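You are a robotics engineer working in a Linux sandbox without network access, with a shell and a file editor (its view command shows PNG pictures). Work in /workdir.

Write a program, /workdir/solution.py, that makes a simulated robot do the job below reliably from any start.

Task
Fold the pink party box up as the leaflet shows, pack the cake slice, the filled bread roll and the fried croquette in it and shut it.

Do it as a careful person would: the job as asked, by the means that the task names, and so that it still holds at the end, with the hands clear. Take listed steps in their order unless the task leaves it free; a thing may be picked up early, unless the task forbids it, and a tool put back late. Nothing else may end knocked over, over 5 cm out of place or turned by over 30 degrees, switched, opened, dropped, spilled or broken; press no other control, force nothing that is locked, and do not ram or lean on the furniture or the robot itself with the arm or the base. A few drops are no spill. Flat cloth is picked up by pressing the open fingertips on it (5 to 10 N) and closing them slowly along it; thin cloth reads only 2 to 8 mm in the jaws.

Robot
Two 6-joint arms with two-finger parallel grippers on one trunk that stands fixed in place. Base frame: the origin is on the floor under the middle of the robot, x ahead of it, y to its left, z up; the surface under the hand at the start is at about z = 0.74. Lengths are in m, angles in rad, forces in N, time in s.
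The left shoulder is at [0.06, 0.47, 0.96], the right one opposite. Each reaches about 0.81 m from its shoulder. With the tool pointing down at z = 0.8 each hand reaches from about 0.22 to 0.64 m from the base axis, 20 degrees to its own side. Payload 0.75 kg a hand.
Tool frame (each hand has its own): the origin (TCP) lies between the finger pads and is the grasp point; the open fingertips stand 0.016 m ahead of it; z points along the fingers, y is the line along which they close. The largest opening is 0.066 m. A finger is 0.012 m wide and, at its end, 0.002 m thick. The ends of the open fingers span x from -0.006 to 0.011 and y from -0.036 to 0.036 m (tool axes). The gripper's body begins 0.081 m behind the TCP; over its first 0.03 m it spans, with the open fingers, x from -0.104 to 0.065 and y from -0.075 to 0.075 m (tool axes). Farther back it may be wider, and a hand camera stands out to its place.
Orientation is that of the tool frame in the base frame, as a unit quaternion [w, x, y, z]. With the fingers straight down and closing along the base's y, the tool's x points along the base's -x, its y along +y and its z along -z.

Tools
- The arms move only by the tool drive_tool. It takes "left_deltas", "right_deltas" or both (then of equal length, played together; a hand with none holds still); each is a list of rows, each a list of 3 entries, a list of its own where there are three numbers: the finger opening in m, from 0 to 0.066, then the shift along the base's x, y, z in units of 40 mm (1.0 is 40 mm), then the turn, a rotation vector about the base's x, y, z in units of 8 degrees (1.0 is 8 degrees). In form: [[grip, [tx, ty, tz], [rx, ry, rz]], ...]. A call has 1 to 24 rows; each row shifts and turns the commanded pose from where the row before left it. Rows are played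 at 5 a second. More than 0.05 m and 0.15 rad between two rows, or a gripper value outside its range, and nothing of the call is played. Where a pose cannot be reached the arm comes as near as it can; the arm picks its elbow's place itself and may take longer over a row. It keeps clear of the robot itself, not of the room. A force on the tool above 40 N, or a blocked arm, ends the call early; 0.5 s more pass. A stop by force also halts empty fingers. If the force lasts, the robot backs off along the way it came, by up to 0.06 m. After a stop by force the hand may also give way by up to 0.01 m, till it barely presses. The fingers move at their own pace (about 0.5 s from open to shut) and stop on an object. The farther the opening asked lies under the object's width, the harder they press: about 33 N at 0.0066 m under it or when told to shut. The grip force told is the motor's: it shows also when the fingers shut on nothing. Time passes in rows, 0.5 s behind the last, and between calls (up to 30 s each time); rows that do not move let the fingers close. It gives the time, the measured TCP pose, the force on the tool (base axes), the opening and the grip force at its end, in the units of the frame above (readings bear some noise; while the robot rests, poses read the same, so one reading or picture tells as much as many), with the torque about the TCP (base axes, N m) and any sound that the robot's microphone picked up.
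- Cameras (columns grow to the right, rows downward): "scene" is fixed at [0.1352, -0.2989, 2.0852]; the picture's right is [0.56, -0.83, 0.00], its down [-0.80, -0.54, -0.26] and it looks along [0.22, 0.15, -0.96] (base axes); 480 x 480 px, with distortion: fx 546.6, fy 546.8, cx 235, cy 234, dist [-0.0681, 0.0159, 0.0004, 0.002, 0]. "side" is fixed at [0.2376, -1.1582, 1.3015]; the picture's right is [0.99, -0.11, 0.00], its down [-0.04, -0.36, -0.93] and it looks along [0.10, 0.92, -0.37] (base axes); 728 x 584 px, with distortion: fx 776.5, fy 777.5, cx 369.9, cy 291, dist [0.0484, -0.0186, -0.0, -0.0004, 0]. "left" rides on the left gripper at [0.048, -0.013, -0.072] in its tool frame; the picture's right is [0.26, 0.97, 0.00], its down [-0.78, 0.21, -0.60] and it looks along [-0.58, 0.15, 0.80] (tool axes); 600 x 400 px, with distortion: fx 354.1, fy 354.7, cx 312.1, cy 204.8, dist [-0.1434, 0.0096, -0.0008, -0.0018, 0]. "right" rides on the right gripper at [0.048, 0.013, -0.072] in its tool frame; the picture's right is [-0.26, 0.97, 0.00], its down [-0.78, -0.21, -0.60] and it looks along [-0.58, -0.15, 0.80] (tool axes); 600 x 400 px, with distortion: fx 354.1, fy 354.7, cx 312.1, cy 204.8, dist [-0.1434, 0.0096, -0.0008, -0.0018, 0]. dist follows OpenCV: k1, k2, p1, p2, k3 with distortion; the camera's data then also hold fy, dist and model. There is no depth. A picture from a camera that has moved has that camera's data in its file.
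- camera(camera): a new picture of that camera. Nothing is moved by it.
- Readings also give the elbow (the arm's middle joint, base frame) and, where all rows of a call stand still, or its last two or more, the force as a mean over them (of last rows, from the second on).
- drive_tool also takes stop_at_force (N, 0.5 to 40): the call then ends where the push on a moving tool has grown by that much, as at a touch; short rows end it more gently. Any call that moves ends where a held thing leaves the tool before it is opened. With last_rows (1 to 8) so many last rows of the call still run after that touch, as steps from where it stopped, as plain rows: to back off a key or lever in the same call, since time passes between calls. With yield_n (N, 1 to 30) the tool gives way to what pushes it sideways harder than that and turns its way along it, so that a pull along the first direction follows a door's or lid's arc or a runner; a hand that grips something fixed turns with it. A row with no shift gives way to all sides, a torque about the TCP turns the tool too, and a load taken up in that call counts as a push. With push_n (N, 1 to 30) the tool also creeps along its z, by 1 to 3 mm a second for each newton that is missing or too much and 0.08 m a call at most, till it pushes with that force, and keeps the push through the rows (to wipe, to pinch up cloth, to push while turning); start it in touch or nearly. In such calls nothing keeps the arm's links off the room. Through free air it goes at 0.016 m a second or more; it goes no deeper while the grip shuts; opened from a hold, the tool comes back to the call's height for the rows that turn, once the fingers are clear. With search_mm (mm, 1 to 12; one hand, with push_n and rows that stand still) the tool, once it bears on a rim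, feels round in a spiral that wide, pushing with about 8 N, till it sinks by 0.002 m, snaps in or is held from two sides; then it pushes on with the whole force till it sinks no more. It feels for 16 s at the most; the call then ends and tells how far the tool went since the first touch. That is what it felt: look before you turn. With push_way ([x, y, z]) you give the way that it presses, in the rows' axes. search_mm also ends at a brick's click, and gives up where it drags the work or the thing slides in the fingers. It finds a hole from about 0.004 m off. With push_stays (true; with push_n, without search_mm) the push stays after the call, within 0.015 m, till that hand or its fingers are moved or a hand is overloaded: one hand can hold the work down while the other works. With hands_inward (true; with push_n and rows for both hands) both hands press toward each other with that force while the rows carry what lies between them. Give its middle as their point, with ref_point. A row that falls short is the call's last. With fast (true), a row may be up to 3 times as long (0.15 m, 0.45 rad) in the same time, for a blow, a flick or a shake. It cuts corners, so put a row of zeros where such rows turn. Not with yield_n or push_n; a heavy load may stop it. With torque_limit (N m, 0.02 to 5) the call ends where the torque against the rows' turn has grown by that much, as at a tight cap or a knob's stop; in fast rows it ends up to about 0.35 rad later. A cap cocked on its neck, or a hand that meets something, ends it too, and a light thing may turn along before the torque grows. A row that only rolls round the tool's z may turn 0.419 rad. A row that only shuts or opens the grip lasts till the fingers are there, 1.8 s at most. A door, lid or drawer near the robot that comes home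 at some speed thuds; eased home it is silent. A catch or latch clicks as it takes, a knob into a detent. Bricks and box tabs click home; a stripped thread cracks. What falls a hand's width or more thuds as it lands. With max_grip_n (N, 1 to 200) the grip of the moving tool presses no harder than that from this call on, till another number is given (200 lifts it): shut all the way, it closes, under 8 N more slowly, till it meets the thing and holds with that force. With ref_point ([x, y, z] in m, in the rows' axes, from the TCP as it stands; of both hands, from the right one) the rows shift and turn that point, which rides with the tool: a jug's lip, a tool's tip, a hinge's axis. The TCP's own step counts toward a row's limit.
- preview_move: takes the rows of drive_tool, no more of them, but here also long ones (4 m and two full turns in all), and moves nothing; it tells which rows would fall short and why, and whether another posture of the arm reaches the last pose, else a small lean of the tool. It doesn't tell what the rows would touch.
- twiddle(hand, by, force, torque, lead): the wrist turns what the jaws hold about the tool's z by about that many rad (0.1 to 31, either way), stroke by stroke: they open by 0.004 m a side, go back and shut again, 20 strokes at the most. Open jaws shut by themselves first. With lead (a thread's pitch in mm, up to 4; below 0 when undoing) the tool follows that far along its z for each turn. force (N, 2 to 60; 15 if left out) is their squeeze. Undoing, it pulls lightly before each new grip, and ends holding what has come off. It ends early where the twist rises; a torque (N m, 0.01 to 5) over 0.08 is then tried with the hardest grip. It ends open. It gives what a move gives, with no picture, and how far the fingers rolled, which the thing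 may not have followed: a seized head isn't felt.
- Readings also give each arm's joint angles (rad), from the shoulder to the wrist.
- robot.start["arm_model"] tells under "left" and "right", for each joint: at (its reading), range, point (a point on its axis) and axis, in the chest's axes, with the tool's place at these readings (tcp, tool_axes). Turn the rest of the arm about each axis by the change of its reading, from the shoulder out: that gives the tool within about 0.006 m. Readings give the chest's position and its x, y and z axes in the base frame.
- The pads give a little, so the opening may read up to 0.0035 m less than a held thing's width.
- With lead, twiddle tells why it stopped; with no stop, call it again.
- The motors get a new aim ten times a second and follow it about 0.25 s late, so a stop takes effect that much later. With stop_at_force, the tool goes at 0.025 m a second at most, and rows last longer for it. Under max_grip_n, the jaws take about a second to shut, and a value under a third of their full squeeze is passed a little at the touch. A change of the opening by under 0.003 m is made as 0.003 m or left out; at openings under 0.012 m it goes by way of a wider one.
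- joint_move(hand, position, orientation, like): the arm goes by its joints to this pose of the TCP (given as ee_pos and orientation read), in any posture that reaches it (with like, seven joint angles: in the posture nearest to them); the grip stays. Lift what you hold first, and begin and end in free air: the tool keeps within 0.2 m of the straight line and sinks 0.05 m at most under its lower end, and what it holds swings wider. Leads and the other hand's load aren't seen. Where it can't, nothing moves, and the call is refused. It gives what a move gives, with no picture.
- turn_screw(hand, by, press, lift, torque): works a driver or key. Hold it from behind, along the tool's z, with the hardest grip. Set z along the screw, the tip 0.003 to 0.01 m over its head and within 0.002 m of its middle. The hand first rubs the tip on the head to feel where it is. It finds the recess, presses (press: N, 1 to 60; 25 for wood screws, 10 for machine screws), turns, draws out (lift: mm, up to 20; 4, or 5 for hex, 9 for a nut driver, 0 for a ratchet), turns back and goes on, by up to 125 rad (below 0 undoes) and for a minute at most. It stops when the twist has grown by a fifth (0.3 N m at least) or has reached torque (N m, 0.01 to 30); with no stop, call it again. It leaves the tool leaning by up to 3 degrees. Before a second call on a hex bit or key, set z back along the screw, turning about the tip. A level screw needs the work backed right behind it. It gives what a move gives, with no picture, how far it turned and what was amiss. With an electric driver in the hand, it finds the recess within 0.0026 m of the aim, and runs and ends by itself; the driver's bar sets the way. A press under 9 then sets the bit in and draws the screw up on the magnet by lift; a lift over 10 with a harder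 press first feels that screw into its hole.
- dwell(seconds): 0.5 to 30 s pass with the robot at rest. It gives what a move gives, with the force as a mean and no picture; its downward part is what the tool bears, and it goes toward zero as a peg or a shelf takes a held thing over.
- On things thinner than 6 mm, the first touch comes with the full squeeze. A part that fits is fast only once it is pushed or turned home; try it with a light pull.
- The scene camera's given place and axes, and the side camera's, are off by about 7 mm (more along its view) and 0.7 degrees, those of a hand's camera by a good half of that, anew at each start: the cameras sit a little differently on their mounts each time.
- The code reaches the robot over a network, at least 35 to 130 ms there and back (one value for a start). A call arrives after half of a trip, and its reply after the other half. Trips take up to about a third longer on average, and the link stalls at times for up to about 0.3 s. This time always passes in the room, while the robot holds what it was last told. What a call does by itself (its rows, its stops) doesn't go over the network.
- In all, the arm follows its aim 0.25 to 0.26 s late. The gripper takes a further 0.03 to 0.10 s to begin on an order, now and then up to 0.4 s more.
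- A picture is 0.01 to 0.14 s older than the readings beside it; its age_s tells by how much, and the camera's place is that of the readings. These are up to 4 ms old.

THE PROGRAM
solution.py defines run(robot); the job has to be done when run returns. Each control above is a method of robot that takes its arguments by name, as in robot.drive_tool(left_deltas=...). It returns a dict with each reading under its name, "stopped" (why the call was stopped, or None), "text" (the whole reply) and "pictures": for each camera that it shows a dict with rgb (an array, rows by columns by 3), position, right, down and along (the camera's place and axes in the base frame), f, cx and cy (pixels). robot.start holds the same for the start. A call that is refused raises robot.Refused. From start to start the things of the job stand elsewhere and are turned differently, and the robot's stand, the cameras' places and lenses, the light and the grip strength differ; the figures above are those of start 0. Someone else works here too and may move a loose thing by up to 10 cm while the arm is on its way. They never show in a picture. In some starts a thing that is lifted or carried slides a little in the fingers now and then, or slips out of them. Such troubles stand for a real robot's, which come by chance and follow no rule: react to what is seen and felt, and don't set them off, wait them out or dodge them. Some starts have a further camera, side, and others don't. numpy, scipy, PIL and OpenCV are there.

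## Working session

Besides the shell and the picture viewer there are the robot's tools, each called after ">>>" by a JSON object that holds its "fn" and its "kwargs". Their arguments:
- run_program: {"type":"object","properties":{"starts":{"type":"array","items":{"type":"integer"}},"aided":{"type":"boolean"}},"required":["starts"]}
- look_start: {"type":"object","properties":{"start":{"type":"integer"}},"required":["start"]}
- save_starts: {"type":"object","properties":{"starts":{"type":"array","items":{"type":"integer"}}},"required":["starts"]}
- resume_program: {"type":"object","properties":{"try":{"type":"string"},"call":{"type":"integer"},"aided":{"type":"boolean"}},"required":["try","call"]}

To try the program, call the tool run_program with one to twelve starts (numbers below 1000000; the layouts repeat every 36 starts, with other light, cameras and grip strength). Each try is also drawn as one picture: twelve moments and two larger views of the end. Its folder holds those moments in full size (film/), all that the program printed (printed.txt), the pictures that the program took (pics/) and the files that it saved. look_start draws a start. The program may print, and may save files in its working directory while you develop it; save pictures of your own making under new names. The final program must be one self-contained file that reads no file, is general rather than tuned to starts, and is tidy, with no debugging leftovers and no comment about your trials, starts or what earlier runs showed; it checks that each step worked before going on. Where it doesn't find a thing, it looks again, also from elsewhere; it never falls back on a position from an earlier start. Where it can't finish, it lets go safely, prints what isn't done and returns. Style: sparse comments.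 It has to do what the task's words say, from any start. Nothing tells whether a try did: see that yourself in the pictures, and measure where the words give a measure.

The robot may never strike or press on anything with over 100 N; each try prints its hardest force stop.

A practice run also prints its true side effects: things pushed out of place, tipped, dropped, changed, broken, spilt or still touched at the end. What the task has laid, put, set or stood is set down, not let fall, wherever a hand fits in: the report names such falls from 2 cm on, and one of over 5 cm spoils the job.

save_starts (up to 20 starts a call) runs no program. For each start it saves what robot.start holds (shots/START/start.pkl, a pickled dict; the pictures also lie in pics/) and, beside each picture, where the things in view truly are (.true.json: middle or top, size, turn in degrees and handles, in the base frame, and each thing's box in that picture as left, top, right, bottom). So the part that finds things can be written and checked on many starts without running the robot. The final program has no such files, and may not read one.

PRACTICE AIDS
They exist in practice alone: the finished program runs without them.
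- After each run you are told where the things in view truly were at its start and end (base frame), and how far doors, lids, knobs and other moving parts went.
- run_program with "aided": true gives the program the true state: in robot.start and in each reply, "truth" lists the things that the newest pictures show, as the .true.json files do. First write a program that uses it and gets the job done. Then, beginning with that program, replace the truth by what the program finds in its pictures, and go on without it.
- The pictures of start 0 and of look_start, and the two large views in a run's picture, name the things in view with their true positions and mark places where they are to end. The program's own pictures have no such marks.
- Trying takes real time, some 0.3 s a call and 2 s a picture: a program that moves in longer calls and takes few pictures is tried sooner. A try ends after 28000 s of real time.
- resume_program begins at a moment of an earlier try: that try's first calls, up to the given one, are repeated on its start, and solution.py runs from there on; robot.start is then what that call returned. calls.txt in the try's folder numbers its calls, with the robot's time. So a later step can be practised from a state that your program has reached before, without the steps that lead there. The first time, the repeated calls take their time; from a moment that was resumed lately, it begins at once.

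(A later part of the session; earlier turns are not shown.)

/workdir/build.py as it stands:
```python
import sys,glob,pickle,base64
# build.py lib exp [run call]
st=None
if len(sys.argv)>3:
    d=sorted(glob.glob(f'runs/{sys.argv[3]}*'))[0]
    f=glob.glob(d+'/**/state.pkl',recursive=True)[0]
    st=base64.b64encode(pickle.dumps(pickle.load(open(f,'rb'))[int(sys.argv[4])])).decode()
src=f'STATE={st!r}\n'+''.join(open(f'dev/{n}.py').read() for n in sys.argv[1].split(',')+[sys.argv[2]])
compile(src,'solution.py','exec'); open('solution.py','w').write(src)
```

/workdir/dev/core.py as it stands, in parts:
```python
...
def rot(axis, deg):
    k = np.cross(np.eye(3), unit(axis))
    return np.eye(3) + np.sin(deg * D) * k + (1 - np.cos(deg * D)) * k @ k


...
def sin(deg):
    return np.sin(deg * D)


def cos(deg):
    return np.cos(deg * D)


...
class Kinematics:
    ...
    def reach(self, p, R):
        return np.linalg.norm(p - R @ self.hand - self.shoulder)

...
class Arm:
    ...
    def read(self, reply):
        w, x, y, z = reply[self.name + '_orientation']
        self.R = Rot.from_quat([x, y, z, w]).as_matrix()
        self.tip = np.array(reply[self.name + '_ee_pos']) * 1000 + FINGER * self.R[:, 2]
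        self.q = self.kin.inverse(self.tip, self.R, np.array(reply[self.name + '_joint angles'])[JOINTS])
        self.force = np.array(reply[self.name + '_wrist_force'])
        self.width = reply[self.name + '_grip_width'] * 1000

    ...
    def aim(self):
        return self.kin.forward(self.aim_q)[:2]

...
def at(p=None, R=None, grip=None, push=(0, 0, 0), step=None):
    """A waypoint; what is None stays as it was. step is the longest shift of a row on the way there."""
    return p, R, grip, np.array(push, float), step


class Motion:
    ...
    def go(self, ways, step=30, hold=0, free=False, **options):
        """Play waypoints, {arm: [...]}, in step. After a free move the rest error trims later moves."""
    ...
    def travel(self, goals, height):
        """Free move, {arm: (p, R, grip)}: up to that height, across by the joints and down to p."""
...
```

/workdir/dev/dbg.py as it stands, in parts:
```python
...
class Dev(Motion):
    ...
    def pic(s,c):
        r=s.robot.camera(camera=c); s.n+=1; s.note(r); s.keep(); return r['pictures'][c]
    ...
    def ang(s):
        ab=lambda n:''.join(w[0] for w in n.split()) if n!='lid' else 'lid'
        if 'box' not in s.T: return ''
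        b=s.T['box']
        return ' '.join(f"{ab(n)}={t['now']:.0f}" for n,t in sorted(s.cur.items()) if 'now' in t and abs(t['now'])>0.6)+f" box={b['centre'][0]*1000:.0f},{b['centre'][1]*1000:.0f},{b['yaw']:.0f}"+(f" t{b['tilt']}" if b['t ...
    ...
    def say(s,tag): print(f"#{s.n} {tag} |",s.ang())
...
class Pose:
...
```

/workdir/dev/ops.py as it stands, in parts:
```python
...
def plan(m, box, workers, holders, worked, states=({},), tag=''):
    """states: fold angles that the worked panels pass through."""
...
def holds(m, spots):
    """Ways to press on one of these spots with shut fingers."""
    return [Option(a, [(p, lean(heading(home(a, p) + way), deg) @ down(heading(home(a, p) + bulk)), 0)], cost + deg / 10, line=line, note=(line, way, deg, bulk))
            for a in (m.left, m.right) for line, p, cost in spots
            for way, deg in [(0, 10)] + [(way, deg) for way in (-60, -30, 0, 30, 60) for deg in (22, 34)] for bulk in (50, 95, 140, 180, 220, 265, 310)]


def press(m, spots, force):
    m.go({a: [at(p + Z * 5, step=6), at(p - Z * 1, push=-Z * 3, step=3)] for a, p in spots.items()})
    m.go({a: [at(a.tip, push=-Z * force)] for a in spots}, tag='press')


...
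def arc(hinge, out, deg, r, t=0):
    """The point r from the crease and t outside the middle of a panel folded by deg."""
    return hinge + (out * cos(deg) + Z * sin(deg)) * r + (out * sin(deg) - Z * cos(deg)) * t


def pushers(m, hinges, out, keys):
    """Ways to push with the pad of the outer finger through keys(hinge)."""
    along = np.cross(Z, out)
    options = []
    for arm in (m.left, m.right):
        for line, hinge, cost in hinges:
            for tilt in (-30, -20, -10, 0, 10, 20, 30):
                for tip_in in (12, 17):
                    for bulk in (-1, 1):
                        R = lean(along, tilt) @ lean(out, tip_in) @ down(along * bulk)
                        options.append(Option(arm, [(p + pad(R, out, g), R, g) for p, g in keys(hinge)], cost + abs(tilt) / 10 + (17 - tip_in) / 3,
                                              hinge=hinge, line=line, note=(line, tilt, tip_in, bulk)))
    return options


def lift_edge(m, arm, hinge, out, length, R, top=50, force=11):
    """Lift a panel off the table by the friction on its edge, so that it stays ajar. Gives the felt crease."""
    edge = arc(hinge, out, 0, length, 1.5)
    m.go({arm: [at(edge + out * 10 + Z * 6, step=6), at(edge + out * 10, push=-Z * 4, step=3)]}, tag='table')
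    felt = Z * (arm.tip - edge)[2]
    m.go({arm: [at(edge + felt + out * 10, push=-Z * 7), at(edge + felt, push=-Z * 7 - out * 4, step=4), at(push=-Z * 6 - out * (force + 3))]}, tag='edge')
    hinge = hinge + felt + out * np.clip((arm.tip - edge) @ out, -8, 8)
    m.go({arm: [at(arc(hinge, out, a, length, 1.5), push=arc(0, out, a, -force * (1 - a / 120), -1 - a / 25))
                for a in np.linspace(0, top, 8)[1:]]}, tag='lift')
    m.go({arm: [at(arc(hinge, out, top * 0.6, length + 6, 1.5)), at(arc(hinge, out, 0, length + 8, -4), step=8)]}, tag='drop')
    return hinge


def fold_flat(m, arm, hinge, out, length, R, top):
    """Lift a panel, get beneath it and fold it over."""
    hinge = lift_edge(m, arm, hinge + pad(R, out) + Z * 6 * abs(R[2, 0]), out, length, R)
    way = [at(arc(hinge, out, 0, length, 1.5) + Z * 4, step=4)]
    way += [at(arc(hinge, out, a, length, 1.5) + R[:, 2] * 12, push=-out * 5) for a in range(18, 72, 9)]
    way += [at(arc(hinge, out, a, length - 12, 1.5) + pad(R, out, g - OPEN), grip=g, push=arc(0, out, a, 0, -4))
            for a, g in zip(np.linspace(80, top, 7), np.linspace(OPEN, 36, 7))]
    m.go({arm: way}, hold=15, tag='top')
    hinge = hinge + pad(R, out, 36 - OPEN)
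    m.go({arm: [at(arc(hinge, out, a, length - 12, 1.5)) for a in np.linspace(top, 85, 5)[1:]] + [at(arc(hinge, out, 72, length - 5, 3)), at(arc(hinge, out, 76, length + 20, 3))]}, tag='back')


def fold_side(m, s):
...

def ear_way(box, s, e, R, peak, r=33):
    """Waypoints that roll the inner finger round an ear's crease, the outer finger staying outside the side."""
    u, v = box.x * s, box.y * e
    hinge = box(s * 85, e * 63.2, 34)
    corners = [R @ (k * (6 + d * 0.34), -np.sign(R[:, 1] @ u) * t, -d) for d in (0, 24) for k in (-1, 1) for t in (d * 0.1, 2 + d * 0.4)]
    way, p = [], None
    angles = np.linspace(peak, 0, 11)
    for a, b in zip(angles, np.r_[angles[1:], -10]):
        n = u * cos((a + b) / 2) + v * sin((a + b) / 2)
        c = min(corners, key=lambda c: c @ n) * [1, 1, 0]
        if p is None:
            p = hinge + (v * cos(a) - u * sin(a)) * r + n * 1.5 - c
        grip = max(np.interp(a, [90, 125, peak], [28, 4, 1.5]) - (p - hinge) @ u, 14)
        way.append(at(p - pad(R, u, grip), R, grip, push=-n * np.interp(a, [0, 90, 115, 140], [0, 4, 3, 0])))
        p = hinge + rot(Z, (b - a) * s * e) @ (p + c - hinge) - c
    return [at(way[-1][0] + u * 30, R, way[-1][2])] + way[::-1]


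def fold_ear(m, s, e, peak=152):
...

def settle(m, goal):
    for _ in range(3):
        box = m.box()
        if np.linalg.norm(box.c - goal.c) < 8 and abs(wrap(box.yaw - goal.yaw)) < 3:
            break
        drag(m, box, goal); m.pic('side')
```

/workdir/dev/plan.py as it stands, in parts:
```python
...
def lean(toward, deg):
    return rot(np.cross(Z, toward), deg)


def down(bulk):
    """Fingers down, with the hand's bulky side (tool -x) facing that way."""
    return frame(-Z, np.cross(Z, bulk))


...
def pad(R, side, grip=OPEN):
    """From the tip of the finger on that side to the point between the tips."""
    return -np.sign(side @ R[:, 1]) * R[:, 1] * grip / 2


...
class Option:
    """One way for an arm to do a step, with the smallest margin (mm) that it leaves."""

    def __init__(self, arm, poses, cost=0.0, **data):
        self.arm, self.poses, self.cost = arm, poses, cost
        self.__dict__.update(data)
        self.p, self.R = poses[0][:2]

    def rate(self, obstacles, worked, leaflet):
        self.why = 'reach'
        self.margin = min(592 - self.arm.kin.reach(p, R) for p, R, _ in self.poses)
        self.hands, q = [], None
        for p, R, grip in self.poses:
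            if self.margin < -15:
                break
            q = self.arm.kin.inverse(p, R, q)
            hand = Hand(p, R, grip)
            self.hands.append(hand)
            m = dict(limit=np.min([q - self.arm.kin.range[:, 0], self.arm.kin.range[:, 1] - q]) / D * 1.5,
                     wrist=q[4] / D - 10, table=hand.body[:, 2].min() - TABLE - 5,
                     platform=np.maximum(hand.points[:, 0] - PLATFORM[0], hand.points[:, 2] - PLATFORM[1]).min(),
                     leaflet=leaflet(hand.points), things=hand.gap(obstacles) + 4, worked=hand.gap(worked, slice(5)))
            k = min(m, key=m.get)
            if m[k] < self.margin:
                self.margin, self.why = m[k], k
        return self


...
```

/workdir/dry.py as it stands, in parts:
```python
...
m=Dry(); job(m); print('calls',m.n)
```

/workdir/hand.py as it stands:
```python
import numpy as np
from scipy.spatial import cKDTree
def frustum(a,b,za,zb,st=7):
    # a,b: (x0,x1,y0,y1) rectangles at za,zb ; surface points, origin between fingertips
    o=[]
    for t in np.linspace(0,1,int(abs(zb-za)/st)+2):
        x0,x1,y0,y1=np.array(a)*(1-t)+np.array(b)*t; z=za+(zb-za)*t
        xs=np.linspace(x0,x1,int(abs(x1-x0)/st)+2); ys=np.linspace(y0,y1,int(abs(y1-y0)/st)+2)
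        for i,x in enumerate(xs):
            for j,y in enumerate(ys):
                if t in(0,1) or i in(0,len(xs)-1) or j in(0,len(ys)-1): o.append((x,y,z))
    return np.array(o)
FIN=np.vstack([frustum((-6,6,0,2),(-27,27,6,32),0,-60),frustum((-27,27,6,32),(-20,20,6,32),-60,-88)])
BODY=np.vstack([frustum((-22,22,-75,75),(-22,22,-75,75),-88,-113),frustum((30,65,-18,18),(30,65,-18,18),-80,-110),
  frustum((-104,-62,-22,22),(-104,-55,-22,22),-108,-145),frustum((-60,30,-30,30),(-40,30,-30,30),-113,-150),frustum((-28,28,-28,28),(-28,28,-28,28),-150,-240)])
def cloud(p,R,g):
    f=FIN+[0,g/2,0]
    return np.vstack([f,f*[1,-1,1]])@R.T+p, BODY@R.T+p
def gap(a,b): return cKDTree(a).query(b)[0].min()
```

```bash
cd /workdir && python3 - <<'E'
s=open('dev/ops.py').read()
a=s.index('def lift_edge'); b=s.index('def fold_flat')
s=s[:a]+'''def lift_edge(m, arm, hinge, out, length, top=48, force=11):
    """Lift a panel off the table by the friction on its edge, so that it stays ajar. Gives the felt crease."""
    edge = arc(hinge, out, 0, length, 1.5)
    m.go({arm: [at(edge + out * 10 + Z * 3, step=5), at(edge + out * 10, push=-Z * 2.5, step=3),
                at(edge, push=-Z * 2.5 - out * 3, step=4), at(push=-Z * 2.5 - out * force)]}, tag='edge')
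    miss = arm.tip - edge
    felt = out * np.clip(miss @ out + 2, -8, 8) + Z * np.clip(miss[2], -4, 4)
    m.go({arm: [at(push=-Z * k - out * force) for k in (1.2, 0)] +
               [at(arc(hinge, out, a, length, 1.5), push=-out * force * min(1, (75 - a) / 55)) for a in (2, 5, *np.linspace(10, top, 6))]}, tag='lift')
    hinge = hinge + felt
    m.go({arm: [at(arc(hinge, out, top * 0.6, length + 6, 1.5)), at(arc(hinge, out, 0, length + 8, -4), step=8)]}, tag='drop')
    return hinge


'''+s[b:]
s=s.replace("out, length, R)\n    way","out, length)\n    way")
open('dev/ops.py','w').write(s)
s=open('dev/plan.py').read()
s=s.replace("min(592 - self.arm.kin.reach(p, R) for p, R, _ in self.poses)","min(self.REACH - self.arm.kin.reach(p, R) for p, R, _ in self.poses)")
s=s.replace('''leaves."""

    def __init__(self, arm, poses''','''leaves."""
    REACH = 592

    def __init__(self, arm, poses''')
open('dev/plan.py','w').write(s)
s=open('dev/ops.py').read()
s=s.replace("hinge=hinge, line=line, note","hinge=hinge, line=line, REACH=555, note")
open('dev/ops.py','w').write(s)
E
cat > dev/e8.py <<'E'
def job(m):
    settle(m, Pose(360,135,12))
    fold_side(m,1); m.pic('side')
    settle(m, Pose(410,90,10))
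    fold_side(m,-1); m.pic('side')
    fold_ear(m,1,1); m.pic('side'); m.say('end')
E
python3 build.py core,model,dbg,plan,ops e8 025 13
```

```text
(no output)
```

>>> {"fn": "resume_program", "kwargs": {"try": "025_start0", "call": 13, "aided": true}}

```text
start 0: the program ran to its end; ended at 117 s after 50 calls; force stops 0; side effects: cajita is still touched; picture: runs/029_start0/film.png
truly, at the start (base frame, m): pink party box middle [0.442, 0.023, 0.741], turned 6.0 degrees; cake slice middle [0.299, -0.232, 0.754], turned -64.0 degrees; pink party box inside top [0.442, 0.025, 0.743], turned 6.0 degrees; filled bread roll middle [0.508, -0.228, 0.754], turned -114.0 degrees; fried croquette middle [0.609, -0.286, 0.75], turned 136.0 degrees; pink party box left side middle [0.332, 0.012, 0.741], turned to -0.0 degrees (shut 90.0, open 0.0); pink party box inner wall middle [0.459, -0.136, 0.741], turned to -0.0 degrees (shut 90.0, open 0.0); pink party box left front ear middle [0.342, -0.08, 0.741], turned to -0.0 degrees (shut 90.0, open 0.0); pink party box left back ear middle [0.322, 0.104, 0.741], turned to 0.0 degrees (shut 90.0, open 0.0); pink party box wall top middle [0.455, -0.104, 0.741], turned to -0.0 degrees (shut 90.0, open 0.0); pink party box front wall middle [0.452, -0.072, 0.741], turned to -0.0 degrees (shut 90.0, open 0.0); pink party box back wall middle [0.432, 0.119, 0.741], turned to -0.0 degrees (shut 90.0, open 0.0); pink party box left lid wing middle [0.324, 0.201, 0.741], turned to 0.0 degrees (shut 90.0, open 0.0); pink party box lid middle [0.422, 0.209, 0.741], turned to -0.0 degrees (shut 90.0, open 0.0); pink party box right side middle [0.552, 0.035, 0.741], turned to -0.0 degrees (shut 90.0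, open 0.0); pink party box right front ear middle [0.562, -0.057, 0.741], turned to -0.0 degrees (shut 90.0, open 0.0)
truly, at the end (base frame, m): pink party box middle [0.41, 0.088, 0.741], turned 11.0 degrees; cake slice middle [0.299, -0.232, 0.754], turned -64.0 degrees; pink party box inside top [0.41, 0.09, 0.743], turned 11.0 degrees; filled bread roll middle [0.508, -0.228, 0.754], turned -114.0 degrees; fried croquette middle [0.609, -0.286, 0.75], turned 136.0 degrees; pink party box right back ear middle [0.477, 0.195, 0.77], turned to 1.5 degrees (shut 90.0, open 0.0); pink party box left side middle [0.301, 0.067, 0.742], turned to 0.6 degrees (shut 90.0, open 0.0); pink party box front wall middle [0.428, -0.006, 0.742], turned to 0.5 degrees (shut 90.0, open 0.0); pink party box back wall middle [0.392, 0.182, 0.741], turned to 0.0 degrees (shut 90.0, open 0.0); pink party box right side middle [0.496, 0.105, 0.77], turned to 78.0 degrees (shut 90.0, open 0.0); pink party box left front ear middle [0.319, -0.024, 0.742], turned to 0.8 degrees (shut 90.0, open 0.0); pink party box left back ear middle [0.284, 0.158, 0.742], turned to 0.0 degrees (shut 90.0, open 0.0); pink party box wall top middle [0.435, -0.038, 0.742], turned to 0.1 degrees (shut 90.0, open 0.0); pink party box right lid wing middle [0.47, 0.293, 0.742], turned to 0.0 degrees (shut 90.0, open 0.0); pink party box right front ear middle [0.514, 0.014, 0.77], turned to -1.2 degrees (shut 90.0, open 0.0); pink party box lid middle [0.374, 0.271, 0.742], turned to 0.0 degrees (shut 90.0, open 0.0)
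truly, parts that move: pink party box left side turns from 90 (shut) to 0 (open) degrees: -0 at the start, -0 to 0.6 on the way, 0.6 at the end; pink party box inner wall turns from 90 (shut) to 0 (open) degrees: -0 at the start, -0 to -0 on the way, -0 at the end; pink party box left front ear turns from 90 (shut) to 0 (open) degrees: -0 at the start, -0 to 0.8 on the way, 0.8 at the end; pink party box left back ear turns from 90 (shut) to 0 (open) degrees: 0 at the start, 0 to 0 on the way, 0 at the end; pink party box wall top turns from 90 (shut) to 0 (open) degrees: -0 at the start, -0 to 0.1 on the way, 0.1 at the end; pink party box front wall turns from 90 (shut) to 0 (open) degrees: -0 at the start, -0 to 0.9 on the way, 0.5 at the end; pink party box back wall turns from 90 (shut) to 0 (open) degrees: -0 at the start, -2.9 to -0 on the way, 0 at the end; pink party box left lid wing turns from 90 (shut) to 0 (open) degrees: 0 at the start, 0 to 0 on the way, 0 at the end
 -1 -1] g=0 r: e=[-10   9  -1] F=[-9 -6 11] g=0 |  box=373,128,14
#18 up l: e=[ 3 -4  1] F=[ 4 -3 -6] g=0 r: e=[2 3 2] F=[ 4  7 -4] g=0 |  box=374,128,14
#22 press l: e=[0 0 0] F=[ 0  3 18] g=0 r: e=[0 0 0] F=[-4 -4 14] g=0 |  box=374,128,14
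#23 drag l: e=[ 2 -3  1] F=[-2  1  4] g=0 r: e=[-1  3  1] F=[4 8 3] g=0 |  box=366,133,13
#24 up l: e=[ 3 -3 -1] F=[ 2 -2 -5] g=0 r: e=[ 1  2 -2] F=[ 2  3 -5] g=0 |  box=366,133,13
plan side left (0, 20, 17, -1) m=31(limit) right (0, -30, 34, 95) m=19(limit) apart=42
#28 press r: e=[0 0 0] F=[-4 -8 26] g=0 |  box=367,135,13
#29 edge l: e=[ 0 -2  0] F=[10  3  5] g=66 |  box=367,135,13
#30 lift l: e=[-11 -10  -3] F=[ 8 -5 -3] g=66 | rs=8 box=367,135,13
#31 drop l: e=[-1 -3  3] F=[-7  3  2] g=66 | rs=8 box=367,135,13
#33 top l: e=[-2 -6  1] F=[4 1 7] g=36 | rbe=-6 rfe=-6 rs=138 box=367,135,13
#34 back l: e=[-1 -2  1] F=[ 0  0 -4] g=36 | rbe=-1 rfe=-1 rs=78 box=367,135,13
#38 press l: e=[0 0 0] F=[-3  1 16] g=0 r: e=[0 0 0] F=[-3 -8 11] g=0 | rbe=-1 rfe=-1 box=366,130,13
#39 drag l: e=[-1 -1  0] F=[-1  1 13] g=0 r: e=[ 4 -2  1] F=[4 2 2] g=0 | rbe=-1 rfe=-1 box=408,87,12
#40 up l: e=[-1 -2 -2] F=[ 0  0 -5] g=0 r: e=[-3  7  3] F=[ 4  6 -4] g=0 | rbe=-1 rfe=-1 rs=77 box=408,87,12
plan side right (0, 20, 17, -1) m=9(platform) left (0, -30, 22, 50) m=18(things) apart=17
#45 press l: e=[0 0 0] F=[-2  4 25] g=0 | rbe=-1 rfe=-1 rs=77 box=408,87,12
#46 edge r: e=[ 6 -2  2] F=[-10  -2  -2] g=66 | rbe=-1 rfe=-1 rs=77 box=411,87,13
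#47 lift r: e=[21 -7  3] F=[-1  0 -4] g=66 | rbe=-1 rfe=-1 rs=77 box=412,87,13
#48 drop r: e=[0 0 1] F=[1 2 3] g=66 | rbe=-1 rfe=-1 rs=77 box=412,87,13
#50 top r: e=[13 -7 -4] F=[-4 -5  1] g=36 | rbe=-1 rfe=-1 rs=77 box=412,86,13
#51 back r: e=[0 3 1] F=[ 4  3 -3] g=36 | rbe=-1 rfe=-1 rs=77 box=412,86,13
plan ear left (0, -1) m=36(limit) right (0, 30, 34, 310) m=21(limit) apart=22
#55 press r: e=[0 0 0] F=[-4 -8 27] g=0 | rbe=-1 rfe=-1 rs=77 box=409,90,13
#56 ear45 l: e=[ 5  9 -1] F=[-4  9  2] g=45 | rbe=14 rfe=-1 rs=98 box=409,90,13
#57  | rbe=14 rfe=-1 rs=98 box=409,90,13
#58 ear90 l: e=[11 16  3] F=[-5 13  4] g=57 | bw=-3 fw=1 lfe=1 lid=2 rbe=13 rfe=-1 rs=108 box=409,90,13 t1
#59  | bw=-3 fw=1 lfe=1 lid=2 rbe=13 rfe=-1 rs=108 box=409,90,13 t1
#60 squeeze l: e=[1 0 2] F=[-6  5  1] g=16 | lfe=1 rbe=2 rfe=-1 rs=112 box=410,88,11
#61  | lfe=1 rbe=2 rfe=-1 rs=112 box=410,88,11
#62 back l: e=[ 2  2 -3] F=[ 0  0 -4] g=58 | lfe=1 rbe=2 rfe=-1 rs=78 box=410,88,11
#63 end | lfe=1 rbe=2 rfe=-1 rs=78 box=410,88,11
```

```bash
cd /workdir && cat > dev/e10.py <<'E'
def job(m):
    s=-1; arm=m.right; R0=arm.aim()[1]; m.pic('side')
    for psi,force,dn in ((0,11,2.5),(10,11,2.5),(-10,11,2.5),(20,11,2.5),(-20,11,2.5),(0,7,2.5),(10,7,2.5),(-10,7,2.5),(0,11,5),(10,11,5),(-10,11,5),(0,11,2.5)):
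        box=m.box(); out=box.x*s
        R=rot(Z,psi)@R0
        hinge=box(s*81.5,0,1.5)+pad(R,out)+Z*6*abs(R[2,0]); L=58.2
        edge = arc(hinge, out, 0, L, 1.5)
        m.go({arm:[at(edge+out*10+Z*12,R,step=8)]})
        m.go({arm:[at(edge+out*10+Z*3,step=5),at(edge+out*10,push=-Z*dn,step=3),at(edge,push=-Z*dn-out*3,step=4),at(push=-Z*dn-out*force)]})
        p0=box.R.T@(arm.tip-edge); F=box.R.T@arm.force
        way=[at(push=-Z*dn*k-out*force) for k in (.5,0)]+[at(arc(hinge,out,a,L,1.5),push=-out*force) for a in (2,5,10,16)]
        low=R[:,0]*-np.sign(R[2,0])
        m.go({arm:way}); print(psi,force,dn,f'lead={-(low@out):.2f}',p0,F,box.R.T@(arm.tip-edge),m.ang())
        m.go({arm:[at(arc(hinge,out,12,L+12,1.5),step=8)]})
E
python3 build.py core,model,dbg,plan,ops e10 029 45
```

```text
(no output)
```

>>> {"fn": "resume_program", "kwargs": {"try": "029_start0", "call": 45, "aided": true}}

```text
start 0: the program ran to its end; ended at 156 s after 49 calls; force stops 0; side effects: cajita is still touched; picture: runs/030_start0/film.png
truly, at the start (base frame, m): pink party box middle [0.442, 0.023, 0.741], turned 6.0 degrees; cake slice middle [0.299, -0.232, 0.754], turned -64.0 degrees; pink party box inside top [0.442, 0.025, 0.743], turned 6.0 degrees; filled bread roll middle [0.508, -0.228, 0.754], turned -114.0 degrees; fried croquette middle [0.609, -0.286, 0.75], turned 136.0 degrees; pink party box left side middle [0.332, 0.012, 0.741], turned to -0.0 degrees (shut 90.0, open 0.0); pink party box inner wall middle [0.459, -0.136, 0.741], turned to -0.0 degrees (shut 90.0, open 0.0); pink party box left front ear middle [0.342, -0.08, 0.741], turned to -0.0 degrees (shut 90.0, open 0.0); pink party box left back ear middle [0.322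, 0.104, 0.741], turned to 0.0 degrees (shut 90.0, open 0.0); pink party box wall top middle [0.455, -0.104, 0.741], turned to -0.0 degrees (shut 90.0, open 0.0); pink party box front wall middle [0.452, -0.072, 0.741], turned to -0.0 degrees (shut 90.0, open 0.0); pink party box back wall middle [0.432, 0.119, 0.741], turned to -0.0 degrees (shut 90.0, open 0.0); pink party box left lid wing middle [0.324, 0.201, 0.741], turned to 0.0 degrees (shut 90.0, open 0.0); pink party box lid middle [0.422, 0.209, 0.741], turned to -0.0 degrees (shut 90.0, open 0.0); pink party box right side middle [0.552, 0.035, 0.741], turned to -0.0 degrees (shut 90.0, open 0.0); pink party box right front ear middle [0.562, -0.057, 0.741], turned to -0.0 degrees (shut 90.0, open 0.0)
truly, at the end (base frame, m): pink party box middle [0.418, 0.087, 0.741], turned 14.0 degrees; cake slice middle [0.299, -0.232, 0.754], turned -64.0 degrees; pink party box inside top [0.417, 0.089, 0.743], turned 14.0 degrees; filled bread roll middle [0.508, -0.228, 0.754], turned -114.0 degrees; fried croquette middle [0.609, -0.286, 0.75], turned 136.0 degrees; pink party box left side middle [0.31, 0.06, 0.742], turned to 0.1 degrees (shut 90.0, open 0.0); pink party box right side middle [0.503, 0.109, 0.77], turned to 77.2 degrees (shut 90.0, open 0.0); pink party box right back ear middle [0.48, 0.199, 0.77], turned to -0.8 degrees (shut 90.0, open 0.0); pink party box back wall middle [0.394, 0.18, 0.742], turned to 0.0 degrees (shut 90.0, open 0.0); pink party box left front ear middle [0.334, -0.03, 0.742], turned to 0.1 degrees (shut 90.0, open 0.0); pink party box left back ear middle [0.288, 0.149, 0.742], turned to 0.2 degrees (shut 90.0, open 0.0); pink party box right front ear middle [0.526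, 0.019, 0.77], turned to -0.7 degrees (shut 90.0, open 0.0); pink party box front wall middle [0.442, -0.006, 0.742], turned to 0.0 degrees (shut 90.0, open 0.0); pink party box wall top middle [0.45, -0.037, 0.742], turned to 0.1 degrees (shut 90.0, open 0.0); pink party box lid middle [0.371, 0.268, 0.742], turned to -0.0 degrees (shut 90.0, open 0.0); pink party box right lid wing middle [0.466, 0.295, 0.742], turned to 0.0 degrees (shut 90.0, open 0.0)
truly, parts that move: pink party box left side turns from 90 (shut) to 0 (open) degrees: -0 at the start, -0 to 11.4 on the way, 0.1 at the end; pink party box inner wall turns from 90 (shut) to 0 (open) degrees: -0 at the start, -0 to -0 on the way, -0 at the end; pink party box left front ear turns from 90 (shut) to 0 (open) degrees: -0 at the start, -0 to 0.1 on the way, 0.1 at the end; pink party box left back ear turns from 90 (shut) to 0 (open) degrees: 0 at the start, 0 to 0.2 on the way, 0.2 at the end; pink party box wall top turns from 90 (shut) to 0 (open) degrees: -0 at the start, -0 to 0.1 on the way, 0.1 at the end; pink party box front wall turns from 90 (shut) to 0 (open) degrees: -0 at the start, -0 to -0 on the way, 0 at the end; pink party box back wall turns from 90 (shut) to 0 (open) degrees: -0 at the start, -0 to -0 on the way, 0 at the end; pink party box left lid wing turns from 90 (shut) to 0 (open) degrees: 0 at the start, 0 to 0 on the way, 0 at the end
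0 11 2.5 lead=-0.00 [ 4.3 -2.3  3.1] [-12.9  -3.7  -1.6] [ 6.1 -3.5 14.2] ls=11 rbe=-1 rfe=-1 rs=77 box=411,86,13
10 11 2.5 lead=0.14 [ 1.8 -1.9  3.2] [-14.6  -5.1  -1.3] [ 2.9 -2.3 13.9] ls=11 rbe=-1 rfe=-1 rs=77 box=412,86,13
-10 11 2.5 lead=-0.18 [4.  0.8 3.4] [-11.5  -1.9   1.6] [ 36.4 -22.2  20.9] rbe=-1 rfe=-1 rs=77 box=413,86,13
20 11 2.5 lead=0.30 [-0.2 -1.8  3.1] [-18.   -8.1   0.6] [ 1.3 -1.4 11.8] ls=10 rbe=-1 rfe=-1 rs=77 box=414,87,13
-20 11 2.5 lead=-0.34 [ 4.2 -0.3  2.6] [-11.6  -2.8  -0.9] [ 37.5 -21.9  20.6] rbe=-1 rfe=-1 rs=77 box=414,87,13
0 7 2.5 lead=-0.02 [ 3.1 -1.   2.4] [-10.7  -5.    1.9] [ 3.9 -0.8 13.1] ls=10 rbe=-1 rfe=-1 rs=77 box=415,87,13
10 7 2.5 lead=0.14 [ 0.8 -0.2  2.9] [-14.6  -6.6   1.1] [ 1.   0.2 12.6] ls=10 rbe=-1 rfe=-1 rs=77 box=415,87,13
-10 7 2.5 lead=-0.20 [3.4 0.4 2.9] [-11.5  -3.1   5.1] [ 24.9 -14.4  19.5] rbe=-1 rfe=-1 rs=77 box=415,87,14
0 11 5 lead=-0.04 [ 3.1 -2.3  2.9] [-16.7  -7.9   1.1] [ 4.1 -1.8 13. ] ls=11 rbe=-1 rfe=-1 rs=77 box=416,87,14
10 11 5 lead=0.13 [ 1.3 -1.6  2.5] [-8.3  2.  -1.1] [ 2.6 -1.7 13. ] ls=11 rbe=-1 rfe=-1 rs=77 box=417,87,14
-10 11 5 lead=-0.20 [ 3.3 -0.9  2.3] [-11.5  -2.3   0.3] [ 35.9 -22.5  22.3] rbe=-1 rfe=-1 rs=77 box=417,87,14
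0 11 2.5 lead=-0.04 [ 3.2 -1.6  2.8] [-13.2  -3.4  -0.8] [ 3.8 -1.6 12.6] ls=10 rbe=-1 rfe=-1 rs=77 box=418,87,14
```

```bash
cd /workdir && python3 - <<'E'
s=open('dev/ops.py').read()
s=s.replace("for tilt in (-30, -20, -10, 0, 10, 20, 30):\n                for tip_in in (12, 17):","for tilt in (-30, -20, -10, 10, 20, 30):\n                for tip_in in (12, 17):")
s=s.replace("R = lean(along, tilt) @ lean(out, tip_in) @ down(along * bulk)","R = rot(Z, -12 * np.sign(tilt)) @ lean(along, tilt) @ lean(out, tip_in) @ down(along * bulk)\n                        assert R[:, 0] @ out * R[2, 0] > 0")
a=s.index('def ear_way'); b=s.index('def settle')
s=s[:a]+'''def ear_way(box, s, e, R, peak, r=45, grip=40):
    """Waypoints that roll the outer fingertip round an ear's crease, low down so that the side stays upright."""
    u, v = box.x * s, box.y * e
    hinge = box(s * 85, e * 63.2, 15)
    corners = [R @ (k, np.sign(R[:, 1] @ u) * t, 0) for k in (-6, 6) for t in (0, 2)]
    way, p = [], None
    angles = np.linspace(peak, 0, 11)
    for a, b in zip(angles, np.r_[angles[1:], -10]):
        n = u * cos((a + b) / 2) + v * sin((a + b) / 2)
        c = min(corners, key=lambda c: c @ n) * [1, 1, 0]
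        if p is None:
            p = hinge + (v * cos(a) - u * sin(a)) * r + n * 1.5 - c
        way.append(at(p + pad(R, u, grip), R, grip, push=-n * a / 35))
        p = hinge + rot(Z, (b - a) * s * e) @ (p + c - hinge) - c
    return [at(way[-1][0] + u * 25, R, grip)] + way[::-1]


def fold_ear(m, s, e, peak=153):
    box = m.box(); u, v = box.x * s, box.y * e
    options = []
    for arm in (m.left, m.right):
        for tilt in (24, 30):
            for bulk in (-1, 1):
                R = lean(v, tilt) @ down(v * bulk)
                way = ear_way(box, s, e, R, peak)
                options.append(Option(arm, [way[i][:3] for i in (0, 7, -1)], abs(tilt - 28) / 10, way=way, note=(tilt, bulk)))
    w, h = plan(m, box, options, holds(m, [(0, box(-s * x, -e * y, 3), y / 10) for x in (0, 25, 50) for y in (-20, 0, 20, 40)]),
                [('side', s), ('ear', s, e)], [{('ear', s, e): a} for a in (45, 90, 135)], 'ear')
    m.travel({h.arm: (h.p + Z * 15, h.R, 0), w.arm: w.poses[0]}, 90)
    press(m, {h.arm: h.p}, 20)
    m.go({w.arm: w.way[:5]}, tag='ear45'); m.pic('side'); m.say('')
    m.go({w.arm: w.way[5:8]}, tag='ear90'); m.pic('side'); m.say('')
    m.go({w.arm: w.way[8:]}, hold=5, tag='top'); m.pic('side'); m.say('')
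    m.go({w.arm: [at(p, R, g) for p, R, g, *_ in w.way[-2:-7:-1]] + [at(w.way[-6][0] + Z * 70)]}, tag='back')
    m.angles['ear', s, e] = 85


'''+s[b:]
open('dev/ops.py','w').write(s)
E
python3 dry.py plan,ops t 400 90 12
cat > dev/e8.py <<'E'
def job(m):
    m.pic('side')
    fold_side(m,-1); m.pic('side')
    fold_ear(m,1,1); m.pic('side'); m.say('end')
E
python3 build.py core,model,dbg,plan,ops e8 029 41
```

```text
plan ear left (24, -1) m=16(wrist) right (0, 30, 34, 310) m=20(limit) apart=27
1 None 32 rows l.lim=10 l.reach=604
4 ear45 5 rows l.fin=1('ear', 1, 1)
6 top 4 rows l.fin=3('ear', 1, 1)
plan ear left (30, 1) m=8(wrist) right (0, 30, 34, 95) m=21(limit) apart=36
8 None 39 rows l.plat=13 l.q5=17
11 ear45 5 rows l.plat=13 l.q5=18 l.fin=3('ear', -1, 1)
13 top 4 rows l.q5=19 l.fin=2('ear', -1, 1)
14 back 8 rows l.q5=20
plan ear right (30, 1) m=-6(reach) left (0, 60, 22, 50) m=18(things) apart=16
15 None 47 rows r.lim=-1 r.reach=600 r.far=560
16 None 4 rows l.body=13('ear', -1, 1)
17 press 4 rows l.body=13('ear', -1, 1)
18 ear45 5 rows r.lim=-1 r.reach=598 r.far=560 r.fin=3('ear', 1, -1)
19 ear90 3 rows HH=18
20 top 4 rows HH=7 r.lim=-1 r.reach=597 r.fin=2('ear', 1, -1)
21 back 8 rows HH=7 r.lim=4 r.reach=585
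plan ear right (30, -1) m=14(things) left (0, -60, 22, 310) m=19(things) apart=18
22 None 47 rows HH=1
23 None 4 rows l.body=14('side', 1)
24 press 4 rows l.body=14('side', 1)
25 ear45 5 rows r.fin=3('ear', -1, -1)
27 top 4 rows HH=18 r.fin=2('ear', -1, -1)
calls 28
```

>>> {"fn": "resume_program", "kwargs": {"try": "029_start0", "call": 41, "aided": true}}

```text
start 0: the program crashed; ended at 68 s after 1 calls; force stops 0; side effects: none; picture: runs/031_start0/film.png
truly, at the start (base frame, m): pink party box middle [0.442, 0.023, 0.741], turned 6.0 degrees; cake slice middle [0.299, -0.232, 0.754], turned -64.0 degrees; pink party box inside top [0.442, 0.025, 0.743], turned 6.0 degrees; filled bread roll middle [0.508, -0.228, 0.754], turned -114.0 degrees; fried croquette middle [0.609, -0.286, 0.75], turned 136.0 degrees; pink party box left side middle [0.332, 0.012, 0.741], turned to -0.0 degrees (shut 90.0, open 0.0); pink party box inner wall middle [0.459, -0.136, 0.741], turned to -0.0 degrees (shut 90.0, open 0.0); pink party box left front ear middle [0.342, -0.08, 0.741], turned to -0.0 degrees (shut 90.0, open 0.0); pink party box left back ear middle [0.322, 0.104, 0.741], turned to 0.0 degrees (shut 90.0, open 0.0); pink party box wall top middle [0.455, -0.104, 0.741], turned to -0.0 degrees (shut 90.0, open 0.0); pink party box front wall middle [0.452, -0.072, 0.741], turned to -0.0 degrees (shut 90.0, open 0.0); pink party box back wall middle [0.432, 0.119, 0.741], turned to -0.0 degrees (shut 90.0, open 0.0); pink party box left lid wing middle [0.324, 0.201, 0.741], turned to 0.0 degrees (shut 90.0, open 0.0); pink party box lid middle [0.422, 0.209, 0.741], turned to -0.0 degrees (shut 90.0, open 0.0); pink party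 box right side middle [0.552, 0.035, 0.741], turned to -0.0 degrees (shut 90.0, open 0.0); pink party box right front ear middle [0.562, -0.057, 0.741], turned to -0.0 degrees (shut 90.0, open 0.0)
truly, at the end (base frame, m): pink party box middle [0.408, 0.087, 0.742], turned 12.0 degrees; cake slice middle [0.299, -0.232, 0.754], turned -64.0 degrees; pink party box inside top [0.407, 0.089, 0.743], turned 12.0 degrees; filled bread roll middle [0.508, -0.228, 0.754], turned -114.0 degrees; fried croquette middle [0.609, -0.286, 0.75], turned 136.0 degrees; pink party box back wall middle [0.388, 0.181, 0.742], turned to -0.0 degrees (shut 90.0, open 0.0); pink party box front wall middle [0.428, -0.006, 0.742], turned to -0.0 degrees (shut 90.0, open 0.0); pink party box wall top middle [0.434, -0.038, 0.742], turned to 0.1 degrees (shut 90.0, open 0.0); pink party box inner wall middle [0.441, -0.069, 0.742], turned to -0.0 degrees (shut 90.0, open 0.0); pink party box right back ear middle [0.475, 0.196, 0.77], turned to -0.8 degrees (shut 90.0, open 0.0); pink party box lid middle [0.369, 0.27, 0.742], turned to 0.0 degrees (shut 90.0, open 0.0); pink party box right front ear middle [0.513, 0.015, 0.77], turned to -0.8 degrees (shut 90.0, open 0.0); pink party box left front ear middle [0.319, -0.026, 0.742], turned to 0.0 degrees (shut 90.0, open 0.0); pink party box left back ear middle [0.28, 0.155, 0.742], turned to 0.0 degrees (shut 90.0, open 0.0); pink party box right lid wing middle [0.465, 0.293, 0.742], turned to 0.0 degrees (shut 90.0, open 0.0); pink party box right side middle [0.494, 0.106, 0.77], turned to 77.3 degrees (shut 90.0, open 0.0)
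truly, parts that move: pink party box left side turns from 90 (shut) to 0 (open) degrees: -0 at the start, -0 to -0 on the way, 0 at the end; pink party box inner wall turns from 90 (shut) to 0 (open) degrees: -0 at the start, -0 to -0 on the way, -0 at the end; pink party box left front ear turns from 90 (shut) to 0 (open) degrees: -0 at the start, -0 to -0 on the way, 0 at the end; pink party box left back ear turns from 90 (shut) to 0 (open) degrees: 0 at the start, 0 to 0 on the way, 0 at the end; pink party box wall top turns from 90 (shut) to 0 (open) degrees: -0 at the start, -0 to 0.1 on the way, 0.1 at the end; pink party box front wall turns from 90 (shut) to 0 (open) degrees: -0 at the start, -0 to -0 on the way, -0 at the end; pink party box back wall turns from 90 (shut) to 0 (open) degrees: -0 at the start, -0 to -0 on the way, -0 at the end; pink party box left lid wing turns from 90 (shut) to 0 (open) degrees: 0 at the start, 0 to 0 on the way, 0 at the end
Traceback (most recent call last):
  File "solution.py", line 301, in run
    try: job(m)
         ~~~^^^
  File "solution.py", line 559, in job
    fold_side(m,-1); m.pic('side')
    ~~~~~~~~~^^^^^^
  File "solution.py", line 506, in fold_side
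    w, h = plan(m, box, pushers(m, [(y, box(s * 81.5, y, 1.5), abs(y) / 20) for y in lines], out, lambda c: [(arc(c, out, 0, 68), OPEN), (arc(c, out, 135, 47), 36)]),
                        ~~~~~~~^^^^^^^^^^^^^^^^^^^^^^^^^^^^^^^^^^^^^^^^^^^^^^^^^^^^^^^^^^^^^^^^^^^^^^^^^^^^^^^^^^^^^^^^^^^^^^^^^^^^^^^^^^^^^^^^^^^^^^^^^^^^^^^^^^^^^^
  File "solution.py", line 471, in pushers
    assert R[:, 0] @ out * R[2, 0] > 0
           ^^^^^^^^^^^^^^^^^^^^^^^^^^^
AssertionError
```

```bash
cd /workdir && sed -i 's/rot(Z, -12 \* np.sign(tilt))/rot(Z, 12 * np.sign(tilt))/' dev/ops.py && python3 build.py core,model,dbg,plan,ops e8 029 41
```

```text
(no output)
```

>>> {"fn": "resume_program", "kwargs": {"try": "029_start0", "call": 41, "aided": true}}

```text
start 0: the program ran to its end; ended at 116 s after 23 calls; force stops 0; side effects: cajita is still touched; picture: runs/032_start0/film.png
truly, at the start (base frame, m): pink party box middle [0.442, 0.023, 0.741], turned 6.0 degrees; cake slice middle [0.299, -0.232, 0.754], turned -64.0 degrees; pink party box inside top [0.442, 0.025, 0.743], turned 6.0 degrees; filled bread roll middle [0.508, -0.228, 0.754], turned -114.0 degrees; fried croquette middle [0.609, -0.286, 0.75], turned 136.0 degrees; pink party box left side middle [0.332, 0.012, 0.741], turned to -0.0 degrees (shut 90.0, open 0.0); pink party box inner wall middle [0.459, -0.136, 0.741], turned to -0.0 degrees (shut 90.0, open 0.0); pink party box left front ear middle [0.342, -0.08, 0.741], turned to -0.0 degrees (shut 90.0, open 0.0); pink party box left back ear middle [0.322, 0.104, 0.741], turned to 0.0 degrees (shut 90.0, open 0.0); pink party box wall top middle [0.455, -0.104, 0.741], turned to -0.0 degrees (shut 90.0, open 0.0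); pink party box front wall middle [0.452, -0.072, 0.741], turned to -0.0 degrees (shut 90.0, open 0.0); pink party box back wall middle [0.432, 0.119, 0.741], turned to -0.0 degrees (shut 90.0, open 0.0); pink party box left lid wing middle [0.324, 0.201, 0.741], turned to 0.0 degrees (shut 90.0, open 0.0); pink party box lid middle [0.422, 0.209, 0.741], turned to -0.0 degrees (shut 90.0, open 0.0); pink party box right side middle [0.552, 0.035, 0.741], turned to -0.0 degrees (shut 90.0, open 0.0); pink party box right front ear middle [0.562, -0.057, 0.741], turned to -0.0 degrees (shut 90.0, open 0.0)
truly, at the end (base frame, m): pink party box middle [0.408, 0.092, 0.741], turned 11.0 degrees; cake slice middle [0.299, -0.232, 0.754], turned -64.0 degrees; pink party box inside top [0.408, 0.094, 0.743], turned 11.0 degrees; filled bread roll middle [0.508, -0.228, 0.754], turned -114.0 degrees; fried croquette middle [0.609, -0.286, 0.75], turned 136.0 degrees; pink party box left side middle [0.322, 0.075, 0.77], turned to 77.5 degrees (shut 90.0, open 0.0); pink party box right back ear middle [0.46, 0.17, 0.78], turned to 83.7 degrees (shut 90.0, open 0.0); pink party box front wall middle [0.426, -0.002, 0.742], turned to 0.0 degrees (shut 90.0, open 0.0); pink party box back wall middle [0.389, 0.186, 0.741], turned to 0.0 degrees (shut 90.0, open 0.0); pink party box left front ear middle [0.339, -0.016, 0.77], turned to -0.7 degrees (shut 90.0, open 0.0); pink party box left back ear middle [0.303, 0.166, 0.77], turned to -0.8 degrees (shut 90.0, open 0.0); pink party box right side middle [0.499, 0.11, 0.768], turned to 66.8 degrees (shut 90.0, open 0.0); pink party box wall top middle [0.433, -0.034, 0.742], turned to 0.1 degrees (shut 90.0, open 0.0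); pink party box lid middle [0.372, 0.275, 0.741], turned to -0.0 degrees (shut 90.0, open 0.0); pink party box right front ear middle [0.517, 0.019, 0.768], turned to -0.8 degrees (shut 90.0, open 0.0); pink party box inner wall middle [0.439, -0.065, 0.742], turned to -0.0 degrees (shut 90.0, open 0.0)
truly, parts that move: pink party box left side turns from 90 (shut) to 0 (open) degrees: -0 at the start, -0 to 137.7 on the way, 77.5 at the end; pink party box inner wall turns from 90 (shut) to 0 (open) degrees: -0 at the start, -0 to -0 on the way, -0 at the end; pink party box left front ear turns from 90 (shut) to 0 (open) degrees: -0 at the start, -6 to -0 on the way, -0.7 at the end; pink party box left back ear turns from 90 (shut) to 0 (open) degrees: 0 at the start, -5.9 to 0 on the way, -0.8 at the end; pink party box wall top turns from 90 (shut) to 0 (open) degrees: -0 at the start, -0 to 0.1 on the way, 0.1 at the end; pink party box front wall turns from 90 (shut) to 0 (open) degrees: -0 at the start, -0 to -0 on the way, 0 at the end; pink party box back wall turns from 90 (shut) to 0 (open) degrees: -0 at the start, -0 to -0 on the way, 0 at the end; pink party box left lid wing turns from 90 (shut) to 0 (open) degrees: 0 at the start, 0 to 0 on the way, 0 at the end
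plan side right (-45, 10, 17, -1) m=18(platform) left (-45, -30, 22, 50) m=16(things) apart=10
#46 press l: e=[0 0 0] F=[-4  7 27] g=0 | rbe=-1 rfe=-1 rs=77 box=408,87,12
#47 edge r: e=[0 0 1] F=[-12  -4  -2] g=66 | rbe=-1 rfe=-1 rs=77 box=408,87,12
#48 lift r: e=[21 -8  1] F=[ 0 -1 -4] g=66 | ls=6 rbe=-1 rfe=-1 rs=77 box=410,87,12
#49 drop r: e=[0 1 0] F=[1 1 2] g=66 | ls=6 rbe=-1 rfe=-1 rs=77 box=410,87,12
#51 top r: e=[7 0 1] F=[-6 -7  5] g=36 | lbe=-6 lfe=-6 ls=138 rbe=-1 rfe=-1 rs=77 box=411,89,11
#52 back r: e=[1 3 1] F=[ 2  3 -4] g=35 | lbe=-1 lfe=-1 ls=78 rbe=-1 rfe=-1 rs=77 box=411,89,11
plan ear left (24, -1) m=18(wrist) right (0, 30, 34, 310) m=20(limit) apart=27
#56 press r: e=[ 0  0 -1] F=[ 1 -2 25] g=0 | lbe=-1 lfe=-1 ls=78 rbe=-1 rfe=-1 rs=77 box=408,92,11
#57 ear45 l: e=[-1 -4 -3] F=[ 5 -1 -4] g=40 | lbe=-1 lfe=-1 ls=78 rbe=43 rfe=-1 rs=84 box=408,92,11
#58  | lbe=-1 lfe=-1 ls=78 rbe=43 rfe=-1 rs=84 box=408,92,11
#59 ear90 l: e=[-3 -6 -1] F=[-5  5  2] g=40 | lbe=-1 lfe=-1 ls=78 rbe=98 rfe=-1 rs=78 box=408,92,11
#60  | lbe=-1 lfe=-1 ls=78 rbe=98 rfe=-1 rs=78 box=408,92,11
#61 top l: e=[ 1 -2  1] F=[-7  4  3] g=40 | lbe=-1 lfe=-1 ls=78 rbe=157 rfe=-1 rs=66 box=408,92,11
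#62  | lbe=-1 lfe=-1 ls=78 rbe=157 rfe=-1 rs=66 box=408,92,11
#63 back l: e=[-1 -1 -3] F=[-1  0 -4] g=40 | lbe=-1 lfe=-1 ls=78 rbe=84 rfe=-1 rs=67 box=408,92,11
#64 end | lbe=-1 lfe=-1 ls=78 rbe=84 rfe=-1 rs=67 box=408,92,11
```

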